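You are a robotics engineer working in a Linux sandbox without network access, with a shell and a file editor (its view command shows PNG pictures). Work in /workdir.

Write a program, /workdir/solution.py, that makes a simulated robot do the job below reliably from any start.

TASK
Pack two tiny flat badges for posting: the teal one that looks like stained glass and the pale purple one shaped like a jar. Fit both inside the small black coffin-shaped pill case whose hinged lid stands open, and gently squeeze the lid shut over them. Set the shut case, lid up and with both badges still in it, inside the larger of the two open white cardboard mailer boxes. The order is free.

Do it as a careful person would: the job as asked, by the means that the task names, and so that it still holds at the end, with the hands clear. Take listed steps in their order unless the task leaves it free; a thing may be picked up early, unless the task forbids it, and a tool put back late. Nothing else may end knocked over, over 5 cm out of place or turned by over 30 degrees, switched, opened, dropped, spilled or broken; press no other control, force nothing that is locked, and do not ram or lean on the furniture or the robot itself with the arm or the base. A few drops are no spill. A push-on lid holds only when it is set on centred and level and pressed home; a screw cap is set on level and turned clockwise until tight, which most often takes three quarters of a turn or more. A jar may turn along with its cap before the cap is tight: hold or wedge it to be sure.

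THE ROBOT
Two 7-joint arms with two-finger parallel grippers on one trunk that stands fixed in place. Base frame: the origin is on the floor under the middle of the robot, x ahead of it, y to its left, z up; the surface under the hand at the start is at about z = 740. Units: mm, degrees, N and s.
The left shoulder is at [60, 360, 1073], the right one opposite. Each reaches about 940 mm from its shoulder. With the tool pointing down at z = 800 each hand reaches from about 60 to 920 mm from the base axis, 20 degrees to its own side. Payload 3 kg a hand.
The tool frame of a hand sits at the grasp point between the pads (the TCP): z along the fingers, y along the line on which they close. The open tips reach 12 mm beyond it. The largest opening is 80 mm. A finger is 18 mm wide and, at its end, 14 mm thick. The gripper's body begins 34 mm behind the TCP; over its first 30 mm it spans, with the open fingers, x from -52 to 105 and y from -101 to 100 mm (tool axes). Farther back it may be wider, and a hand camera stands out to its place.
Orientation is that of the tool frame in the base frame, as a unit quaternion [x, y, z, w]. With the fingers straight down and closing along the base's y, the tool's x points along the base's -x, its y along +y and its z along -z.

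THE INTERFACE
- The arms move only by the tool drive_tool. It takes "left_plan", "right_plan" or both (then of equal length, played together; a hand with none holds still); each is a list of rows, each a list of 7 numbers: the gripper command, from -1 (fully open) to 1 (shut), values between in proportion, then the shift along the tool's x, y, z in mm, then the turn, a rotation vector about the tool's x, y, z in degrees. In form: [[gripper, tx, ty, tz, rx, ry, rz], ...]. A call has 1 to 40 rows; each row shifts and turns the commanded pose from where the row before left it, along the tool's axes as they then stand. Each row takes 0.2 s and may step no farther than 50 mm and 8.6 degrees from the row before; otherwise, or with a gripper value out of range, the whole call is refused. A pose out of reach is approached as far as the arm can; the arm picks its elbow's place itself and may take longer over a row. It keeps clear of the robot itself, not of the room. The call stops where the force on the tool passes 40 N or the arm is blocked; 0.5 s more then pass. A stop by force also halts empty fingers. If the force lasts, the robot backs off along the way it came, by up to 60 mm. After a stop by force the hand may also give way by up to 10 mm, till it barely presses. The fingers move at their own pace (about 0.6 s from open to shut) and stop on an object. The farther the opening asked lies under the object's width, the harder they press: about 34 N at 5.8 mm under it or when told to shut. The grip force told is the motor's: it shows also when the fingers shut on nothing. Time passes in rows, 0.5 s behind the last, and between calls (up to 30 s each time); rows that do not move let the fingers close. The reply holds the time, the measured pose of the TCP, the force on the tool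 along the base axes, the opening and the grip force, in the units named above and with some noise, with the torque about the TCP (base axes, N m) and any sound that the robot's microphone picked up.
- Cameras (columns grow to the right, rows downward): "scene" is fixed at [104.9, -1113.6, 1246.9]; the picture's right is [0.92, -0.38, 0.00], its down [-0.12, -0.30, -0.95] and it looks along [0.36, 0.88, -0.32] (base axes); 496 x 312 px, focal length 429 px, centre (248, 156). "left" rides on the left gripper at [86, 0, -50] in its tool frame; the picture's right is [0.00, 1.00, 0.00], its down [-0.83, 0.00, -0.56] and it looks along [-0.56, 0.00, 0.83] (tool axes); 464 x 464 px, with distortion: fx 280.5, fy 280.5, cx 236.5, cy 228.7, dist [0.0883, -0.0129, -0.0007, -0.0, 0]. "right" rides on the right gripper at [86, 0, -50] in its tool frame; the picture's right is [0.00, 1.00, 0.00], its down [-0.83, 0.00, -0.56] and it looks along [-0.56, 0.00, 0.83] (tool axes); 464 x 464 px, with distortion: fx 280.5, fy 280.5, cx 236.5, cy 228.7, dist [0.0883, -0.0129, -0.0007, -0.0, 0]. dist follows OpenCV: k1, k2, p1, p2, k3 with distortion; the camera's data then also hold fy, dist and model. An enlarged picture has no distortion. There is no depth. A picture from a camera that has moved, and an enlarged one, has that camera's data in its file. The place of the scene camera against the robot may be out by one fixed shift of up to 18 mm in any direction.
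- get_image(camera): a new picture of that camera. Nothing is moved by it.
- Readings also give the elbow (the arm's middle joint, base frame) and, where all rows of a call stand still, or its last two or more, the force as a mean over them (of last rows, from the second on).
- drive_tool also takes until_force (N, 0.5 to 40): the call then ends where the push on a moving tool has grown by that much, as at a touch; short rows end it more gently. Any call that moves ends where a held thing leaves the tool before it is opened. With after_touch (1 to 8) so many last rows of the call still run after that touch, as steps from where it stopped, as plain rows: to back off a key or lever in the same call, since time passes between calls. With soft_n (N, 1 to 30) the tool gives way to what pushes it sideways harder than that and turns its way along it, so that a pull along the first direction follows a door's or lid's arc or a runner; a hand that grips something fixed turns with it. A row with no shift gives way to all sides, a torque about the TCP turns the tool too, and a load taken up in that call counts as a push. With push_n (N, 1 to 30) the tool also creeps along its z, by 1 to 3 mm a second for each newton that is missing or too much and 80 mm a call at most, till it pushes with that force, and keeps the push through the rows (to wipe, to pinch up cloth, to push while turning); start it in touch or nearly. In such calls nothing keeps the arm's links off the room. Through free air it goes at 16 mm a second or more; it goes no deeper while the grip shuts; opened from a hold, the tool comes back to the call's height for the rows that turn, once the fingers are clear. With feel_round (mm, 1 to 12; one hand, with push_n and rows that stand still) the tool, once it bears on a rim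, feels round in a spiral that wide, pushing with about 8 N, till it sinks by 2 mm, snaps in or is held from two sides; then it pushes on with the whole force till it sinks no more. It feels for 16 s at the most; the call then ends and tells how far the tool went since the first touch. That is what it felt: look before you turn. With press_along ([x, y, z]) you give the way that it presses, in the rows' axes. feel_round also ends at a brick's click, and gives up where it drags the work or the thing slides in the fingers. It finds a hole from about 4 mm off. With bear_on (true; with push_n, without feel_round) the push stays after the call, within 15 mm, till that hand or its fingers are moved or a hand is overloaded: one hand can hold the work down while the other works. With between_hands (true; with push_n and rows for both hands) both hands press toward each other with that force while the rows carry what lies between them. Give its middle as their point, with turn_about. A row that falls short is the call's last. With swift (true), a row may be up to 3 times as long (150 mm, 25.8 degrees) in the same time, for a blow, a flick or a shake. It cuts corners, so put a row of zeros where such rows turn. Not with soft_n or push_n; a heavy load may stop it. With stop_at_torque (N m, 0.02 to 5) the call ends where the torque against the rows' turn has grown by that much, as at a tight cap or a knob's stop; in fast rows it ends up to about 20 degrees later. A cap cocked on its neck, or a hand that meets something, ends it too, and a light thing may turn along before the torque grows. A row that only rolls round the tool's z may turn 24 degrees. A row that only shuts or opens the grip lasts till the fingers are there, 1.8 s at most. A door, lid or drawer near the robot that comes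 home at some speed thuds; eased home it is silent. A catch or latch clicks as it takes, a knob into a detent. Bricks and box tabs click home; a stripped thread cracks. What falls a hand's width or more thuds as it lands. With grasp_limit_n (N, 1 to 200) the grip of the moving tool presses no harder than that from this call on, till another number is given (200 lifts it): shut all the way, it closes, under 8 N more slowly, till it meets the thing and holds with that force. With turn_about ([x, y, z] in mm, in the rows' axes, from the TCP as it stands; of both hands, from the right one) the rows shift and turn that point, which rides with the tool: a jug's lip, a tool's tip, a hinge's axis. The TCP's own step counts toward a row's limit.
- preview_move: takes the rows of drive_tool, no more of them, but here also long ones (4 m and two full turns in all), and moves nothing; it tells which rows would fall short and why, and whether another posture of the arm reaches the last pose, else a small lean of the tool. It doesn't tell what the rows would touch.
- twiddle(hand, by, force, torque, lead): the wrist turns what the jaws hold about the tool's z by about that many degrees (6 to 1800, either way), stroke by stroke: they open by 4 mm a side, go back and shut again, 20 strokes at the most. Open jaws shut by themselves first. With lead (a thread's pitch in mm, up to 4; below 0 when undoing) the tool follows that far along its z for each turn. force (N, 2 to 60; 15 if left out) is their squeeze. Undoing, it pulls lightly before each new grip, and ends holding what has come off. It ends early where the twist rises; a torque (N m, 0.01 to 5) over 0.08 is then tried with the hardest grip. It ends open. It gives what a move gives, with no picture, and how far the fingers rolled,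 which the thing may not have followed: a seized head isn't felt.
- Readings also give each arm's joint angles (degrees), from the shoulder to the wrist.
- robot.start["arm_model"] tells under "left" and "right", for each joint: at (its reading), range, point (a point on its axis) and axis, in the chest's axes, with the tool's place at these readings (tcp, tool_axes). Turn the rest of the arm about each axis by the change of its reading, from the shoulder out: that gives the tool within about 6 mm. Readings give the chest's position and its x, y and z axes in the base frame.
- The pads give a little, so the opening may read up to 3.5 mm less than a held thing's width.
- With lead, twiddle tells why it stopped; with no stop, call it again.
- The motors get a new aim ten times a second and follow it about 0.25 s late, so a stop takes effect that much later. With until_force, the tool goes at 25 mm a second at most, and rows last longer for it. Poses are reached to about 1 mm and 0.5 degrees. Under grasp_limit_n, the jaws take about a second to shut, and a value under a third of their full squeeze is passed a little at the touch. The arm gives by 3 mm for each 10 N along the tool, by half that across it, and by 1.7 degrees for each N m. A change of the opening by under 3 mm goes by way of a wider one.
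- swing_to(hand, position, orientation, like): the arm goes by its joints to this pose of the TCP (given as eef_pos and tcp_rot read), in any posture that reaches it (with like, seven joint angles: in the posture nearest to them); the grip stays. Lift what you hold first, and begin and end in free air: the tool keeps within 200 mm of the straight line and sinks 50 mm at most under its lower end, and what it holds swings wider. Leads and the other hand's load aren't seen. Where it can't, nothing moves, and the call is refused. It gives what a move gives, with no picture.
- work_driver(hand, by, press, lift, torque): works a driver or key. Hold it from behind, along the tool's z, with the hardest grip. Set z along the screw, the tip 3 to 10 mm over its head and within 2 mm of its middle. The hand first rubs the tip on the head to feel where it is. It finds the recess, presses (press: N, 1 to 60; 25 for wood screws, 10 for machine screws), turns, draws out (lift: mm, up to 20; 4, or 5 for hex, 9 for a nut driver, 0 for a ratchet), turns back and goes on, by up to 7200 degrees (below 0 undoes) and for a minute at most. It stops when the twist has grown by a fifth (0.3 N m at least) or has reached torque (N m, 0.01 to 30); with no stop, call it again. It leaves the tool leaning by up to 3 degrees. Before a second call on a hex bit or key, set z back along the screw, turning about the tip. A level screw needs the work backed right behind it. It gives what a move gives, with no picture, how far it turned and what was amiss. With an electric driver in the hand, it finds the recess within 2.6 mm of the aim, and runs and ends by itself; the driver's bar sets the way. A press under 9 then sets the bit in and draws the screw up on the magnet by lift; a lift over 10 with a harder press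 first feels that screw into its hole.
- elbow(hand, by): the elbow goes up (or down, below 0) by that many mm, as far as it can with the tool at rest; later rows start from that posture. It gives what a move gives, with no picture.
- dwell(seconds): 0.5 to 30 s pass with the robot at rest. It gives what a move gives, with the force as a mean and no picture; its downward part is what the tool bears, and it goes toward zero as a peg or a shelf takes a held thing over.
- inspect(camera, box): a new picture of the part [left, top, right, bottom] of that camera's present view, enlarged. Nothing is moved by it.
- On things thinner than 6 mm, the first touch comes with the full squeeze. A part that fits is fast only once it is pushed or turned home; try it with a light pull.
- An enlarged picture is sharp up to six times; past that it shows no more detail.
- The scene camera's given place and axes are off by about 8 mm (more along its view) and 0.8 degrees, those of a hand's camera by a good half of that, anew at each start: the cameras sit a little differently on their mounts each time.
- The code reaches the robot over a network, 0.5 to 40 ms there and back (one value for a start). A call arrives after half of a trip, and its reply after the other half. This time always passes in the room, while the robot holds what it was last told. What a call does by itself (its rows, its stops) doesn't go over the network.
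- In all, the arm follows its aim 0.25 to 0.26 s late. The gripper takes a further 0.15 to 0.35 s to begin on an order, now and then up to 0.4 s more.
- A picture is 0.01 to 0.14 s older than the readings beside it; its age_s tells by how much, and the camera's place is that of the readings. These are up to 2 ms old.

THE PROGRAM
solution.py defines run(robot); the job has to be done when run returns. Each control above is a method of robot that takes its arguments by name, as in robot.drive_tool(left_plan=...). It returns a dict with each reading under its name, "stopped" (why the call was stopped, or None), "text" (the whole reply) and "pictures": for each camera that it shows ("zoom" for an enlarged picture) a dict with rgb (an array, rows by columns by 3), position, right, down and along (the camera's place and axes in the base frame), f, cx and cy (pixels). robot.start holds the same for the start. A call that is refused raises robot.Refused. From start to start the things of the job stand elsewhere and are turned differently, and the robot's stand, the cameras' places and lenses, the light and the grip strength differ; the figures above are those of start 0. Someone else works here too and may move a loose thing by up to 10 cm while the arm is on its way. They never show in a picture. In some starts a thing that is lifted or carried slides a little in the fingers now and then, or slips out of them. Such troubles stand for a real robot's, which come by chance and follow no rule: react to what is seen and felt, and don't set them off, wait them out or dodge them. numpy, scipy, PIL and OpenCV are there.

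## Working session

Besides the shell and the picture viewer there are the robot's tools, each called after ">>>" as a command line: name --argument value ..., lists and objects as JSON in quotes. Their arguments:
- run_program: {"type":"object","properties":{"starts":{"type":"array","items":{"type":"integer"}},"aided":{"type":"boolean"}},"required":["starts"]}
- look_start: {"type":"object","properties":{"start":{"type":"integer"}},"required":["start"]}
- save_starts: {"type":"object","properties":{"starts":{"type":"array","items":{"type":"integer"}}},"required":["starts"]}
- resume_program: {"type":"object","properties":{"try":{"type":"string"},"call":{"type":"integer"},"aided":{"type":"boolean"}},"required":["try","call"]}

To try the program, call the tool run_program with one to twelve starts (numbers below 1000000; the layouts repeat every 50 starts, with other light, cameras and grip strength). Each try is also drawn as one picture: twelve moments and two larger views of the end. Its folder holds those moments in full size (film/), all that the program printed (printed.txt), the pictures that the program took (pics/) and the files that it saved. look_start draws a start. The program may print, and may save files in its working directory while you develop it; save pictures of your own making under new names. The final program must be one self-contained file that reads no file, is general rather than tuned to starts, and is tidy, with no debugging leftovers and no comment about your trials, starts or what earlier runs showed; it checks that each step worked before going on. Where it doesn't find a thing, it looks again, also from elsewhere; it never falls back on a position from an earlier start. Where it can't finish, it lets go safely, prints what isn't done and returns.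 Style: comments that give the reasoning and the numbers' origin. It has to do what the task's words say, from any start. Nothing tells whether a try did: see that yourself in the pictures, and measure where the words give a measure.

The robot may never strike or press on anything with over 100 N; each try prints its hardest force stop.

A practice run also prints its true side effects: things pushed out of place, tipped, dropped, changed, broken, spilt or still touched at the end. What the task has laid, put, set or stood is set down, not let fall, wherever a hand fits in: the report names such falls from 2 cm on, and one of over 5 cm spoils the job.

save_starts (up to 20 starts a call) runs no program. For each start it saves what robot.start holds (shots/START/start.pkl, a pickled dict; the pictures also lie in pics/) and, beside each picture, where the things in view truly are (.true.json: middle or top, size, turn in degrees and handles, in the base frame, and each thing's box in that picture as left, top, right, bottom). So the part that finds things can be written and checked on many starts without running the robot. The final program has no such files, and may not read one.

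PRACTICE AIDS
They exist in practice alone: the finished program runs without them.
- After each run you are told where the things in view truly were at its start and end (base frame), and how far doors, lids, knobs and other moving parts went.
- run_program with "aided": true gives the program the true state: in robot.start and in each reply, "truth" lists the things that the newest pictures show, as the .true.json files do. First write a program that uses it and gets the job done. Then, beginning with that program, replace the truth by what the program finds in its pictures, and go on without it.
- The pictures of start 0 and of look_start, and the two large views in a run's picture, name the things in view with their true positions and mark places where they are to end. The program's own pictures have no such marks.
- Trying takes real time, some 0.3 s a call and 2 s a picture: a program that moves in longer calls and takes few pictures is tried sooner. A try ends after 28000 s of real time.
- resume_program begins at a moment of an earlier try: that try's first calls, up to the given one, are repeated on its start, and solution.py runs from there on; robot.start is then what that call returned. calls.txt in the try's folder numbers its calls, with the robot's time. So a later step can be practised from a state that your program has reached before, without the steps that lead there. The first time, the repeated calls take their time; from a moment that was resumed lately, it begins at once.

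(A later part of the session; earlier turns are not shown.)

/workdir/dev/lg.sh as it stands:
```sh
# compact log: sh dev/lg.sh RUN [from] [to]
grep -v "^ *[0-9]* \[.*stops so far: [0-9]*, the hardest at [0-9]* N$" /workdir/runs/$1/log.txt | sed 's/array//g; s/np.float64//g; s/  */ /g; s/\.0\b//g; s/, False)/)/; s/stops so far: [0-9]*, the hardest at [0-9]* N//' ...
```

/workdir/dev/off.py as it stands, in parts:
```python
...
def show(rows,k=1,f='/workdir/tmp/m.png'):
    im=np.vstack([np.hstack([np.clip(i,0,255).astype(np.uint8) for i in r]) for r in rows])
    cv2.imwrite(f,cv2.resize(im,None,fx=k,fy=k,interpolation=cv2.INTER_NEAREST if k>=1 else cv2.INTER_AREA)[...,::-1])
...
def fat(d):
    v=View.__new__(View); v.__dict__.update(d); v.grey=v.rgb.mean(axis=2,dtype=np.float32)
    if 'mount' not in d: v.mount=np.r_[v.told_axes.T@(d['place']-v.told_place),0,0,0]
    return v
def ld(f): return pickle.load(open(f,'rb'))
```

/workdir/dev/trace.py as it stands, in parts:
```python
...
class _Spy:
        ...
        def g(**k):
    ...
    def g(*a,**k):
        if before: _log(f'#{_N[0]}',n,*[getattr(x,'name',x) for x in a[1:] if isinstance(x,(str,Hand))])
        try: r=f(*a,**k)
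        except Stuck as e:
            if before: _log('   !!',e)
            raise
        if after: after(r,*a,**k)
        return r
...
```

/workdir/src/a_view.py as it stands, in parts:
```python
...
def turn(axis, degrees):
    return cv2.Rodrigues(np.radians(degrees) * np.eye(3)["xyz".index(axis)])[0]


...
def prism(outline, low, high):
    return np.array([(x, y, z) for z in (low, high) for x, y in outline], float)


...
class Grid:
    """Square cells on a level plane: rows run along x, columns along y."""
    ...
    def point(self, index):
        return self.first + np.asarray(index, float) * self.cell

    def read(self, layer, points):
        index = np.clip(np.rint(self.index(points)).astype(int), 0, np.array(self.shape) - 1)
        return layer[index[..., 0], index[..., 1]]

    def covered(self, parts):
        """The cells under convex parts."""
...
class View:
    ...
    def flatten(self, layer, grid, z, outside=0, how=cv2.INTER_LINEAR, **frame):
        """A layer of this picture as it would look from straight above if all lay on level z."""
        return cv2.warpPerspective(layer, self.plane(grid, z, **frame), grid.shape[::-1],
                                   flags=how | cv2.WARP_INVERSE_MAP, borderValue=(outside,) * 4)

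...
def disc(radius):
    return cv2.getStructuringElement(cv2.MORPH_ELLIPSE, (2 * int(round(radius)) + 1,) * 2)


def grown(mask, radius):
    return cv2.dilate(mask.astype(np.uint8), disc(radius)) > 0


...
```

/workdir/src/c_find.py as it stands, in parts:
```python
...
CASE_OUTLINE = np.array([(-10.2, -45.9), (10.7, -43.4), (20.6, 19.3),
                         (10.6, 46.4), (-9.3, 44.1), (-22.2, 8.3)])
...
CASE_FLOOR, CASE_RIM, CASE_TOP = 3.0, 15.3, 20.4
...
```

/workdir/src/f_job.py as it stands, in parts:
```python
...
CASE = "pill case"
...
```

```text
Not done: the pill case was not found; the case is not in the mailer.

start 323: the program ran to its end; ended at 268 s after 156 calls; force stops 0; side effects: none; picture: runs/033_start323/film.png
truly, at the start (base frame, mm): stained glass badge middle [413.0, -250.0, 741.0], turned 12.0 degrees; hinged pill case middle [637.0, 132.0, 748.0], turned 80.0 degrees; skull jar badge middle [437.0, -52.0, 741.0], turned 122.0 degrees; pill case lid middle [632.0, 101.0, 772.0], turned to 115.0 degrees (shut 0.0, open 115.0); large white mailer box top [800.0, -160.0, 762.0], turned -132.0 degrees; right dust flap of the large white mailer box middle [737.0, -227.0, 844.0], turned to 125.0 degrees (shut 0.0, open 200.0); lid of the large white mailer box middle [722.0, -90.0, 817.0], turned to 192.4 degrees (shut 0.0, open 205.0); heart box lid middle [470.0, 81.0, 786.0], turned -90.0 degrees; tuck of the large white mailer box middle [678.0, -49.0, 806.0], turned to 86.0 degrees (shut 0.0, open 90.0); bookmark middle [535.0, 223.0, 745.0], turned -90.0 degrees; spider pen middle [506.0, 252.0, 747.0], turned -95.0 degrees; pen button middle [579.0, 247.0, 746.0], slid to -0.0 (shut 0.0, open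 5.0); key ring middle [498.0, 190.0, 742.0], turned to -0.1 degrees (shut -80.0, open 80.0); feather page marker middle [501.0, 237.0, 743.0], turned -90.0 degrees; feather page marker middle [502.0, 234.0, 742.0], turned -90.0 degrees; feather page marker middle [504.0, 229.0, 741.0], turned -90.0 degrees
truly, at the end (base frame, mm): hinged pill case middle [809.0, -156.0, 770.0], turned -30.0 degrees; pill case lid middle [809.0, -154.0, 781.0], turned to -0.0 degrees (shut 0.0, open 115.0); coffin box lid middle [509.0, 398.0, 782.0], turned -90.0 degrees; printed zip pouch middle [504.0, 556.0, 756.0], its own corners [[448.0, 641.0, 753.0], [420.0, 480.0, 754.0], [598.0, 451.0, 759.0], [607.0, 683.0, 757.0]], 97% lying open; coffin box middle [509.0, 398.0, 759.0], turned -90.0 degrees; cat keychain middle [501.0, -548.0, 742.0], turned -90.0 degrees; ghost earrings on card middle [485.0, 343.0, 747.0], turned -90.0 degrees; key ring middle [555.0, -556.0, 742.0], turned to 0.0 degrees (shut -80.0, open 80.0); oval ghost plaque middle [520.0, -750.0, 742.0], turned -90.0 degrees; sticky note pack middle [510.0, 296.0, 744.0], turned -90.0 degrees; rag doll charm middle [592.0, 353.0, 747.0], turned -90.0 degrees; skeleton sock middle [517.0, 669.0, 747.0], its own corners [[449.0, 698.0, 741.0], [394.0, 567.0, 738.0], [678.0, 652.0, 747.0], [691.0, 720.0, 742.0]], 100% lying open; potion bottle ornament middle [647.0, 428.0, 748.0], turned -90.0 degrees; zombie charm middle [586.0, 314.0, 741.0], turned -90.0 degrees; spider pen middle [506.0, 252.0, 747.0], turned -95.0 degrees; skull charm middle [571.0, 285.0, 743.0], turned -90.0 degrees
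truly, parts that move: pill case lid turns from 0 (shut) to 115 (open) degrees: 115 at the start, -0 to 115 on the way, -0 at the end; right dust flap of the large white mailer box turns from 0 (shut) to 200 (open) degrees: 125 at the start, 125 to 125 on the way, 125 at the end; lid of the large white mailer box turns from 0 (shut) to 205 (open) degrees: 192.4 at the start, 192.4 to 192.5 on the way, 192.5 at the end; tuck of the large white mailer box turns from 0 (shut) to 90 (open) degrees: 86 at the start, 86 to 86 on the way, 86 at the end; pen button slides from 0 (shut) to 5 (open) mm: -0 at the start, -0 to -0 on the way, -0 at the end; key ring turns from -80 (shut) to 80 (open) degrees: -0.1 at the start, -0.1 to 0 on the way, 0 at the end; skeleton leg turns from -45 (shut) to 45 (open) degrees: -15 at the start, -15 to 9.3 on the way, -15 at the end; left dust flap of the large white mailer box turns from 0 (shut) to 200 (open) degrees: 96 at the start, 96 to 96 on the way, 96 at the end
Done.

start 324: the program ran to its end; ended at 343 s after 191 calls; force stops 0; side effects: none; picture: runs/033_start324/film.png
truly, at the start (base frame, mm): stained glass badge middle [381.0, -220.0, 741.0], turned 122.0 degrees; hinged pill case middle [607.0, 124.0, 748.0], turned 76.0 degrees; skull jar badge middle [545.0, 75.0, 741.0], turned -85.0 degrees; pill case lid middle [600.0, 93.0, 772.0], turned to 115.0 degrees (shut 0.0, open 115.0); large white mailer box top [750.0, -160.0, 762.0], turned -132.0 degrees; bookmark middle [485.0, 223.0, 745.0], turned -90.0 degrees; spider pen middle [456.0, 252.0, 747.0], turned -95.0 degrees; pen button middle [529.0, 247.0, 746.0], slid to -0.0 (shut 0.0, open 5.0); feather page marker middle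 [451.0, 237.0, 743.0], turned -90.0 degrees; key ring middle [448.0, 190.0, 742.0], turned to -0.1 degrees (shut -80.0, open 80.0); feather page marker middle [452.0, 234.0, 742.0], turned -90.0 degrees; feather page marker middle [454.0, 229.0, 741.0], turned -90.0 degrees; skull charm middle [521.0, 285.0, 743.0], turned -90.0 degrees; heart box lid middle [420.0, 81.0, 786.0], turned -90.0 degrees; sticky note pack middle [460.0, 296.0, 744.0], turned -90.0 degrees; zombie charm middle [536.0, 314.0, 741.0], turned -90.0 degrees
truly, at the end (base frame, mm): stained glass badge middle [753.0, -166.0, 766.0], turned 142.0 degrees; hinged pill case middle [752.0, -173.0, 770.0], turned -26.0 degrees; skull jar badge middle [753.0, -167.0, 769.0], turned 166.0 degrees; pill case lid middle [751.0, -171.0, 781.0], turned to -0.0 degrees (shut 0.0, open 115.0); coffin box lid middle [459.0, 398.0, 782.0], turned -90.0 degrees; printed zip pouch middle [454.0, 556.0, 756.0], its own corners [[398.0, 641.0, 753.0], [370.0, 480.0, 754.0], [548.0, 451.0, 759.0], [557.0, 683.0, 757.0]], 97% lying open; coffin box middle [459.0, 398.0, 759.0], turned -90.0 degrees; cat keychain middle [451.0, -548.0, 742.0], turned -90.0 degrees; key ring middle [505.0, -556.0, 742.0], turned to 0.0 degrees (shut -80.0, open 80.0); ghost earrings on card middle [435.0, 343.0, 747.0], turned -90.0 degrees; oval ghost plaque middle [470.0, -750.0, 742.0], turned -90.0 degrees; rag doll charm middle [542.0, 353.0, 747.0], turned -90.0 degrees; potion bottle ornament middle [597.0, 428.0, 748.0], turned -90.0 degrees; sticky note pack middle [460.0, 296.0, 744.0], turned -90.0 degrees; skeleton sock middle [467.0, 669.0, 747.0], its own corners [[399.0, 698.0, 741.0], [344.0, 567.0, 738.0], [628.0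, 652.0, 747.0], [641.0, 720.0, 742.0]], 100% lying open; skeleton hand on backing card middle [613.0, 565.0, 743.0], turned -90.0 degrees
truly, parts that move: pill case lid turns from 0 (shut) to 115 (open) degrees: 115 at the start, -0 to 115 on the way, -0 at the end; pen button slides from 0 (shut) to 5 (open) mm: -0 at the start, -0 to -0 on the way, -0 at the end; key ring turns from -80 (shut) to 80 (open) degrees: -0.1 at the start, -0.1 to 0 on the way, 0 at the end; skeleton leg turns from -45 (shut) to 45 (open) degrees: -15 at the start, -15 to 9.3 on the way, -15 at the end; tuck of the large white mailer box turns from 0 (shut) to 90 (open) degrees: 86 at the start, 86 to 86 on the way, 86 at the end; lid of the large white mailer box turns from 0 (shut) to 205 (open) degrees: 192.4 at the start, 192.4 to 192.6 on the way, 192.6 at the end; key ring turns from -80 (shut) to 80 (open) degrees: 0 at the start, 0 to 0 on the way, 0 at the end; right dust flap of the large white mailer box turns from 0 (shut) to 200 (open) degrees: 125 at the start, 125 to 125 on the way, 125 at the end
Done.

start 327: the program ran to its end; ended at 379 s after 217 calls; force stops 0; side effects: none; picture: runs/033_start327/film.png
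truly, at the start (base frame, mm): stained glass badge middle [448.0, -360.0, 741.0], turned -70.0 degrees; hinged pill case middle [607.0, 193.0, 748.0], turned -55.0 degrees; skull jar badge middle [369.0, -59.0, 741.0], turned 63.0 degrees; pill case lid middle [589.0, 218.0, 772.0], turned to 115.0 degrees (shut 0.0, open 115.0); large white mailer box top [700.0, -111.0, 762.0], turned -132.0 degrees; right dust flap of the large white mailer box middle [637.0, -177.0, 844.0], turned to 125.0 degrees (shut 0.0, open 200.0); lid of the large white mailer box middle [622.0, -40.0, 817.0], turned to 192.4 degrees (shut 0.0, open 205.0); tuck of the large white mailer box middle [578.0, 0.0, 806.0], turned to 86.0 degrees (shut 0.0, open 90.0); spider pen middle [406.0, 302.0, 747.0], turned -95.0 degrees; bookmark middle [435.0, 273.0, 745.0], turned -90.0 degrees; pen button middle [479.0, 297.0, 746.0], slid to -0.0 (shut 0.0, open 5.0); feather page marker middle [401.0, 287.0, 743.0], turned -90.0 degrees; feather page marker middle [402.0, 284.0, 742.0], turned -90.0 degrees; sticky note pack middle [410.0, 346.0, 744.0], turned -90.0 degrees; feather page marker middle [404.0, 279.0, 741.0], turned -90.0 degrees; key ring middle [398.0, 240.0, 742.0], turned to -0.1 degrees (shut -80.0, open 80.0)
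truly, at the end (base frame, mm): hinged pill case middle [704.0, -114.0, 770.0], turned -25.0 degrees; pill case lid middle [703.0, -113.0, 781.0], turned to -0.0 degrees (shut 0.0, open 115.0); coffin box lid middle [409.0, 448.0, 782.0], turned -90.0 degrees; ghost earrings on card middle [385.0, 393.0, 747.0], turned -90.0 degrees; oval ghost plaque middle [420.0, -700.0, 742.0], turned -90.0 degrees; key ring middle [454.0, -506.0, 742.0], turned to 0.0 degrees (shut -80.0, open 80.0); cat keychain middle [401.0, -498.0, 742.0], turned -90.0 degrees; sticky note pack middle [410.0, 346.0, 744.0], turned -90.0 degrees; zombie charm middle [487.0, 364.0, 741.0], turned -90.0 degrees; skull charm middle [471.0, 335.0, 743.0], turned -90.0 degrees; printed pumpkin middle [605.0, -670.0, 767.0], turned -90.0 degrees; spider pen middle [406.0, 302.0, 747.0], turned -95.0 degrees; postal scale tare button middle [614.0, -555.0, 759.0], slid to -0.0 (shut 0.0, open 2.0); feather page marker middle [401.0, 287.0, 743.0], turned -90.0 degrees; small ghost figurine middle [649.0, -613.0, 769.0], turned -78.0 degrees; bookmark middle [435.0, 273.0, 745.0], turned -90.0 degrees
truly, parts that move: pill case lid turns from 0 (shut) to 115 (open) degrees: 115 at the start, -0 to 115 on the way, -0 at the end; right dust flap of the large white mailer box turns from 0 (shut) to 200 (open) degrees: 125 at the start, 125 to 125 on the way, 125 at the end; lid of the large white mailer box turns from 0 (shut) to 205 (open) degrees: 192.4 at the start, 192.4 to 192.4 on the way, 192.4 at the end; tuck of the large white mailer box turns from 0 (shut) to 90 (open) degrees: 86 at the start, 86 to 86 on the way, 86 at the end; pen button slides from 0 (shut) to 5 (open) mm: -0 at the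 start, -0 to -0 on the way, -0 at the end; key ring turns from -80 (shut) to 80 (open) degrees: -0.1 at the start, -0.1 to 0 on the way, 0 at the end; skeleton leg turns from -45 (shut) to 45 (open) degrees: -15 at the start, -15 to 9.3 on the way, -15 at the end; left dust flap of the large white mailer box turns from 0 (shut) to 200 (open) degrees: 96 at the start, 96 to 96 on the way, 96 at the end
Setback: the pill case is not where it was.
Setback: the teal badge has slid in the fingers.
Setback: the teal badge has slid in the fingers.
Done.
```

```bash
cd /workdir; sh dev/lg.sh 033_start322 | grep -v level | grep -v lies_in | cut -c1-170 | tail -26; grep -A0 -B4 "left the tool" runs/033_start322/moves.txt | tail -5 | cut -c1-150; sh dev/lg.sh 033_start327 | grep -v level | grep -v lies_in | cut -c1-150 | grep -B6 -A4 'has slid' | head -40; sh dev/lg.sh 033_start319 | grep -v level | cut -c1-150 | grep -B5 -A5 'did not follow'; grep -h -A3 "left the tool" runs/0[23]*/log.txt | grep -B1 "pill case slipped" | grep "left the" | cut -c1-90
```

```text
#168 squeeze_lid
 way right 95 0 -25 80 18
 171 sight pill case [590.6 118.7 740. 219.1 115. ] 0.82 ([590, 117, 748], -134, 0, 115)
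 182 [592, 101.4, 766] 33.7 heard: click
 186 sight pill case [591. 121.2 740. 220.3 0. ] 0.97 ([591, 120, 748], -133, 0, -0)
#186 lift_case
 way right -99 0 0 58 23
 189 sight pill case [591.3 120.7 740. 220.6 0. ] 0.71 ([591, 120, 748], -133, 0, -0)
 grip [595.6 118.1 762.3] 39.9
#195 stow_case right
 196 [695.2, -53.8, 886.8] 20 stopped in row 11 (right hand): the held thing left the tool; the commanded pose is now the measured one
 !! the pill case slipped out of the fingers
#196 look_round pill case
 in box False ([655, 38, 759], -163, 13, -0)
 in box False ([655, 38, 759], -163, 13, -0)
 in box False ([655, 38, 759], -163, 13, -0)
 205 sight pill case None ([655, 38, 759], -163, 13, -0)
#205 survey
 None {} [ 750. -159.8 760.8 47.8]
#253 survey
 None {} [ 749.9 -159.7 761.2 47.8]
#301 survey
 349 box (([ 785.9, -150.1, 748.4, 137.8]), (0.45535714285714285))
 None {} [ 749.8 -160.2 761.6 47.8]
#349 survey
 None {} [ 749.9 -160.1 761. 47.8]
192 320.3 r 7 [595.6, 118.2, 762.2] 57.6 0.1 [0.7, 0.3, -1.0]
193 323.0 r 4 [595.6, 118.1, 762.3] 39.9 17.3 [0.2, 0.6, -0.6]
194 324.5 r 5 [595.8, 116.8, 786.9] 39.9 16.9 [-0.4, -0.6, -0.6]
195 325.4 r 2 [596.0, 116.8, 801.3] 39.9 16.6 [0.2, 0.0, -1.0]
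196 328.1 r 14 [695.2, -53.8, 886.8] 20.0 0.0 [0.5, -1.2, 0.8] stopped in row 11 (right hand): the held thing left the tool; the commanded pose is now
 grip [ 447.4 -359.3 752.3] 18.6
 slid 0.5
#90 lay_badge right
 way right 178 0 0 26 15
 93 sight pill case [560.2 181.1 740. 307.9 115. ] 0.98 ([560, 181, 748], -46, 0, 115)
 slid 7.5
 !! the teal badge has slid in the fingers
#95 put_down right
 100 [447.7, -360.2, 752.8] 18.6 stopped in row 15 (rig..touch
 104 sight teal badge [ 444.7 -355.2 740. -59.1] ([445, -355, 741], -70, 0)
#104 pick_badge teal badge right
--
 grip [ 445. -354.8 752.4] 18.3
 slid 0
#115 lay_badge right
 way right 178 0 0 26 14
 118 sight pill case [559.8 180.8 740. 307.9 115. ] 0.98 ([560, 181, 748], -46, 0, 115)
 slid 8.5
 !! the teal badge has slid in the fingers
#120 put_down right
 125 [444.2, -355.5, 752.6] 18.3 stopped in row 21 (rig..touch
 129 sight teal badge [ 440.9 -350.2 740. -59.1] ([441, -350, 741], -71, 0)
#129 pick_badge teal badge right
 [609.5 137.1 740. 195.4 115. ] {'teal badge': ([ 364.9, -332.6, 740. , 30.1]), 'jar badge': ([ 336.2, -128.8, 740. , -69. ])} [ 700.4 -159.2 760.5 47
 drag ('right', 180, 0, 0, 6, ([609.5, 153.1, 740. , 195.4, 115. ]), ([0. , 2.7]))
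#48 slide_case right
 51 sight pill case [609.7 139.1 740. 195.5 115. ] 0.99 ([608, 137, 748], -158, 0, 115)
 61 sight pill case [612.6 139.8 740. 196.1 115. ] 0.92 ([611, 138, 748], -157, 0, 114.8)
 !! the case did not follow the fingers
 drag ('right', 0, 0, 0, 6, ([596.6, 139.8, 740. , 196.1, 115. ]), ([-2., 0.]))
#61 slide_case right
 64 sight pill case [611.4 138.4 740. 195.8 115. ] 0.7 ([611, 138, 748], -157, 0, 114.8)
 74 sight pill case [594.9 138.5 740. 198.1 115. ] 0.72 ([595, 137, 748], -155, 0, 114.9)
#74 pick_badge teal badge right
      121 [617.2, 92.5, 867.7] 1.1 stopped in row 7 (right hand): the held thing left the 
      119 [606.7, 122.4, 786.6] 20.0 stopped in row 5 (right hand): the held thing left th
      195 [512.5, 109.4, 786.9] 1.8 stopped in row 5 (right hand): the held thing left the
      196 [695.2, -53.8, 886.8] 20.0 stopped in row 11 (right hand): the held thing left t
```

View /workdir/runs/033_start322/film.png

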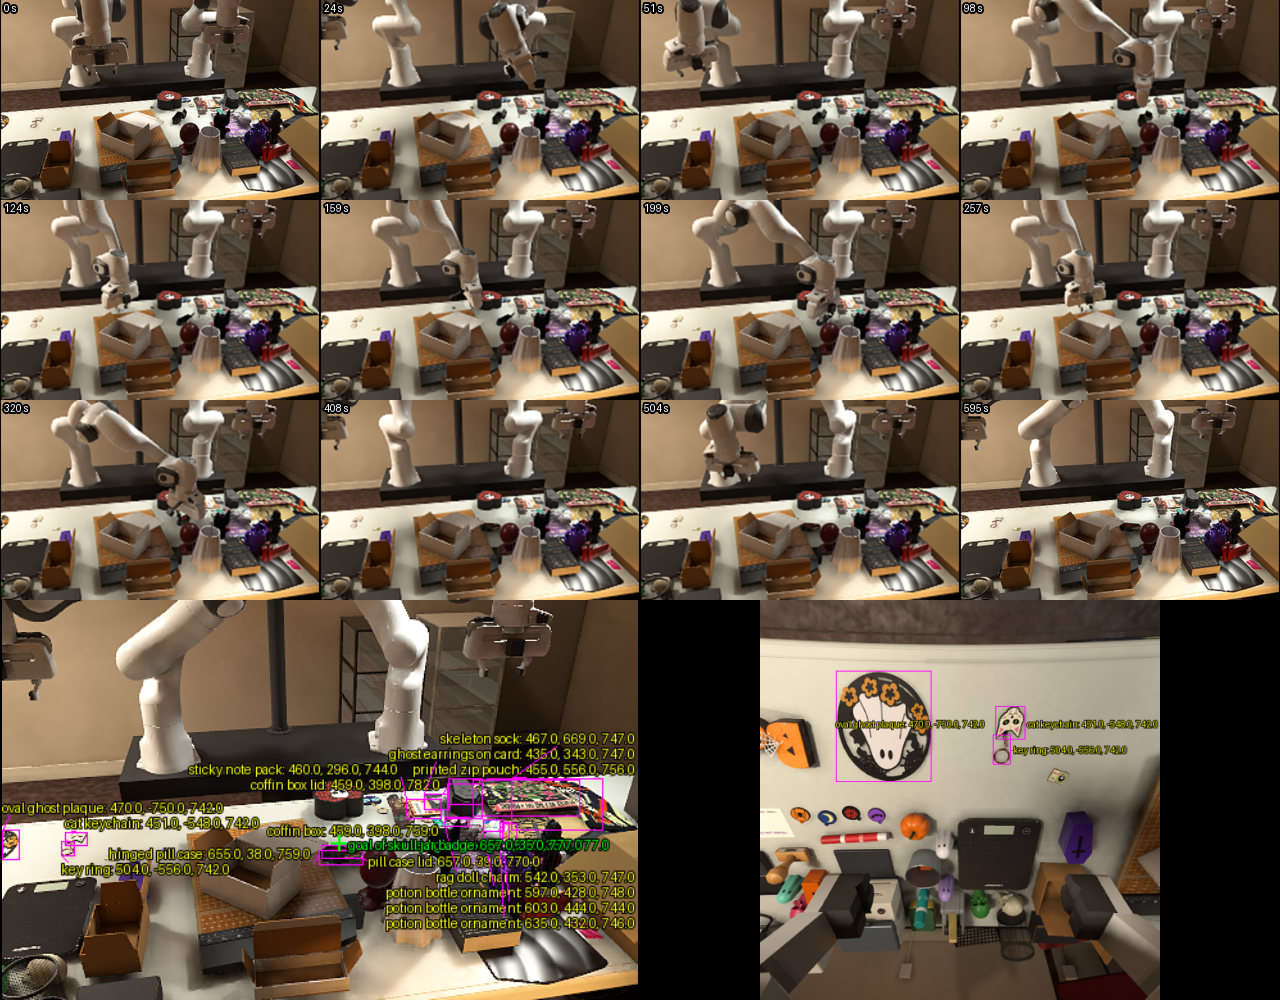

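```bash
cd /workdir && cat dev/sab.py; cat > tmp/s6.py <<'E'
exec(open('dev/off.py').read())
d='runs/033_start322/'
name,vs,near,r,t=ld(d+'205_sight.pkl'); vs=[fat(v) for v in vs]
show([[v.rgb for v in vs]],1)
E
python tmp/s6.py
```

```text
# ======== development: drop things on purpose to test the recovery (not part of the program)
def _sab(n):
    f=getattr(Job,n)
    def g(j,hand):
        for s in SAB:
            if s[0]==hand.load.name:
                SAB.remove(s); _log('#### drop',s)
                p=Pose(np.array([j.box[0]+s[1],j.box[1]+s[2],s[3]]),hand.easy_yaw(j.box[:3])+s[4])
                j.go(hand,p)
                if s[5]: hand.drive(replace(p,pitch=s[5]))
                load,hand.load=hand.load,None; w=hand.pose.tcp
                hand.set_gap(70); hand.drive(hand.aim.raised(40)); hand.drive(p.raised(40))
                raise Dropped(load,w)
        return f(j,hand)
    setattr(Job,n,g)
_sab('lay_badge'); _sab('stow_case')
```

View /workdir/tmp/m.png

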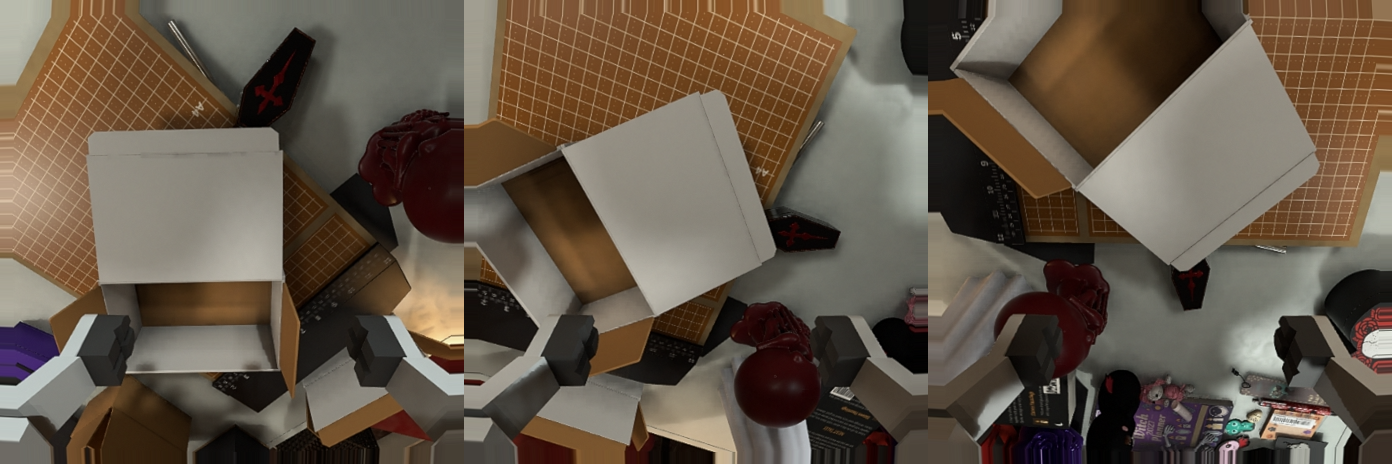

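```bash
cd /workdir && cp -r src tmp/src_ctx9b && cat > tmp/s7.py <<'E'
exec(open('dev/off.py').read())
ims=[];g=Grid((-30,-55),(30,55),0.25)
for f in sorted(glob.glob('runs/03[123]*/*_sight.pkl')):
    name,vs,near,r,t=ld(f)
    if name!=CASE or r is None or r[4]!=0 or len(vs)>1: continue
    v=fat(vs[0]); ims.append(v.flatten(v.rgb,g,CASE_TOP,axes=turn('z',r[3]),origin=r[:3]).astype(np.float32))
ims=np.array(ims); print(len(ims)); med=np.median(ims,axis=0)
L=np.log(ims+15); red=L[...,0]-L[...,1]
m=np.median(red,axis=0); mask=m>0.5*m.max()
pts=g.point(np.argwhere(mask)); print(mask.sum()/16, pts.min(0),pts.max(0),pts.mean(0))
c,_=cv2.findContours(mask.astype(np.uint8),cv2.RETR_EXTERNAL,cv2.CHAIN_APPROX_NONE)
for k in c:
    if len(k)>50: print(g.point(cv2.approxPolyDP(k,5,True)[:,0,::-1]).round(1).tolist())
lid=g.covered([prism(CASE_OUTLINE*0.85,0,0)])&~grown(mask,8); core=cv2.erode(mask.astype(np.uint8),disc(3))>0
for nm,k in (('cross',core),('lid',lid)):
    a=np.array([np.median(i[k],axis=0) for i in ims]); l=np.log(a+15); print(nm,np.percentile(a,[0,10,50,90,100],axis=0).T, np.percentile(l[:,0]-l[:,1],[0,10,50,90,100]),np.percentile(l[:,2]-l[:,1],[0,50,100]))
show([[med*2,np.dstack([mask*255]*3)]],1)
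E
python tmp/s7.py
```

```text
63
385.6875 [-14.12 -26.38] [12.38 28.38] [-0.44  6.38]
[[-1.1, 28.4], [-3.6, 14.9], [-6.4, 13.4], [-9.1, 15.6], [-14.1, 11.1], [-9.9, 6.1], [-6.1, 8.9], [-2.9, 8.4], [-2.4, 2.1], [-4.6, -4.1], [0.4, -26.4], [1.4, -10.6], [3.6, -4.4], [1.1, 7.6], [3.6, 9.9], [8.6, 7.9], [12.4, 14.4], [8.6, 18.1], [5.4, 15.1], [1.6, 15.6], [1.9, 23.4]]
cross [[ 27.   35.   68.  161.8 237. ]
 [  2.    2.    7.   31.   83. ]
 [  1.    2.    7.   36.   93. ]] [0.9  1.   1.3  1.4  1.47] [-0.06  0.04  0.16]
lid [[ 3.   5.  10.  19.8 30. ]
 [ 2.   4.   8.  15.8 24. ]
 [ 2.   3.   6.  14.  24. ]] [-0.03  0.03  0.08  0.15  0.22] [-0.17 -0.05  0.04]
```

View /workdir/tmp/m.png

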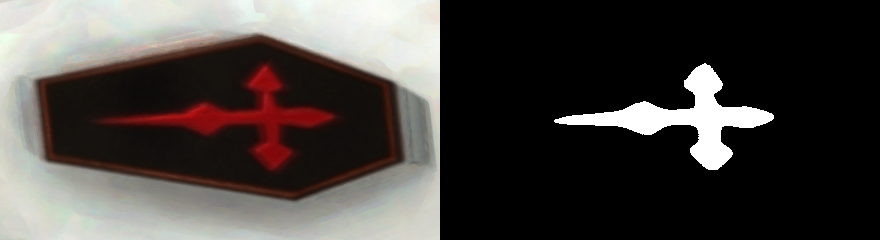

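```bash
cd /workdir && ls && wc -l src/* && ls runs | tail -5
```

```text
dev
mk.sh
mks.sh
pics
runs
shots
solution.py
src
start0
tab.py
tmp
  350 src/a_view.py
  103 src/b_map.py
  335 src/c_find.py
  318 src/d_plan.py
  211 src/e_hand.py
  512 src/f_job.py
 1829 total
033_start321
033_start322
033_start323
033_start324
033_start327
```

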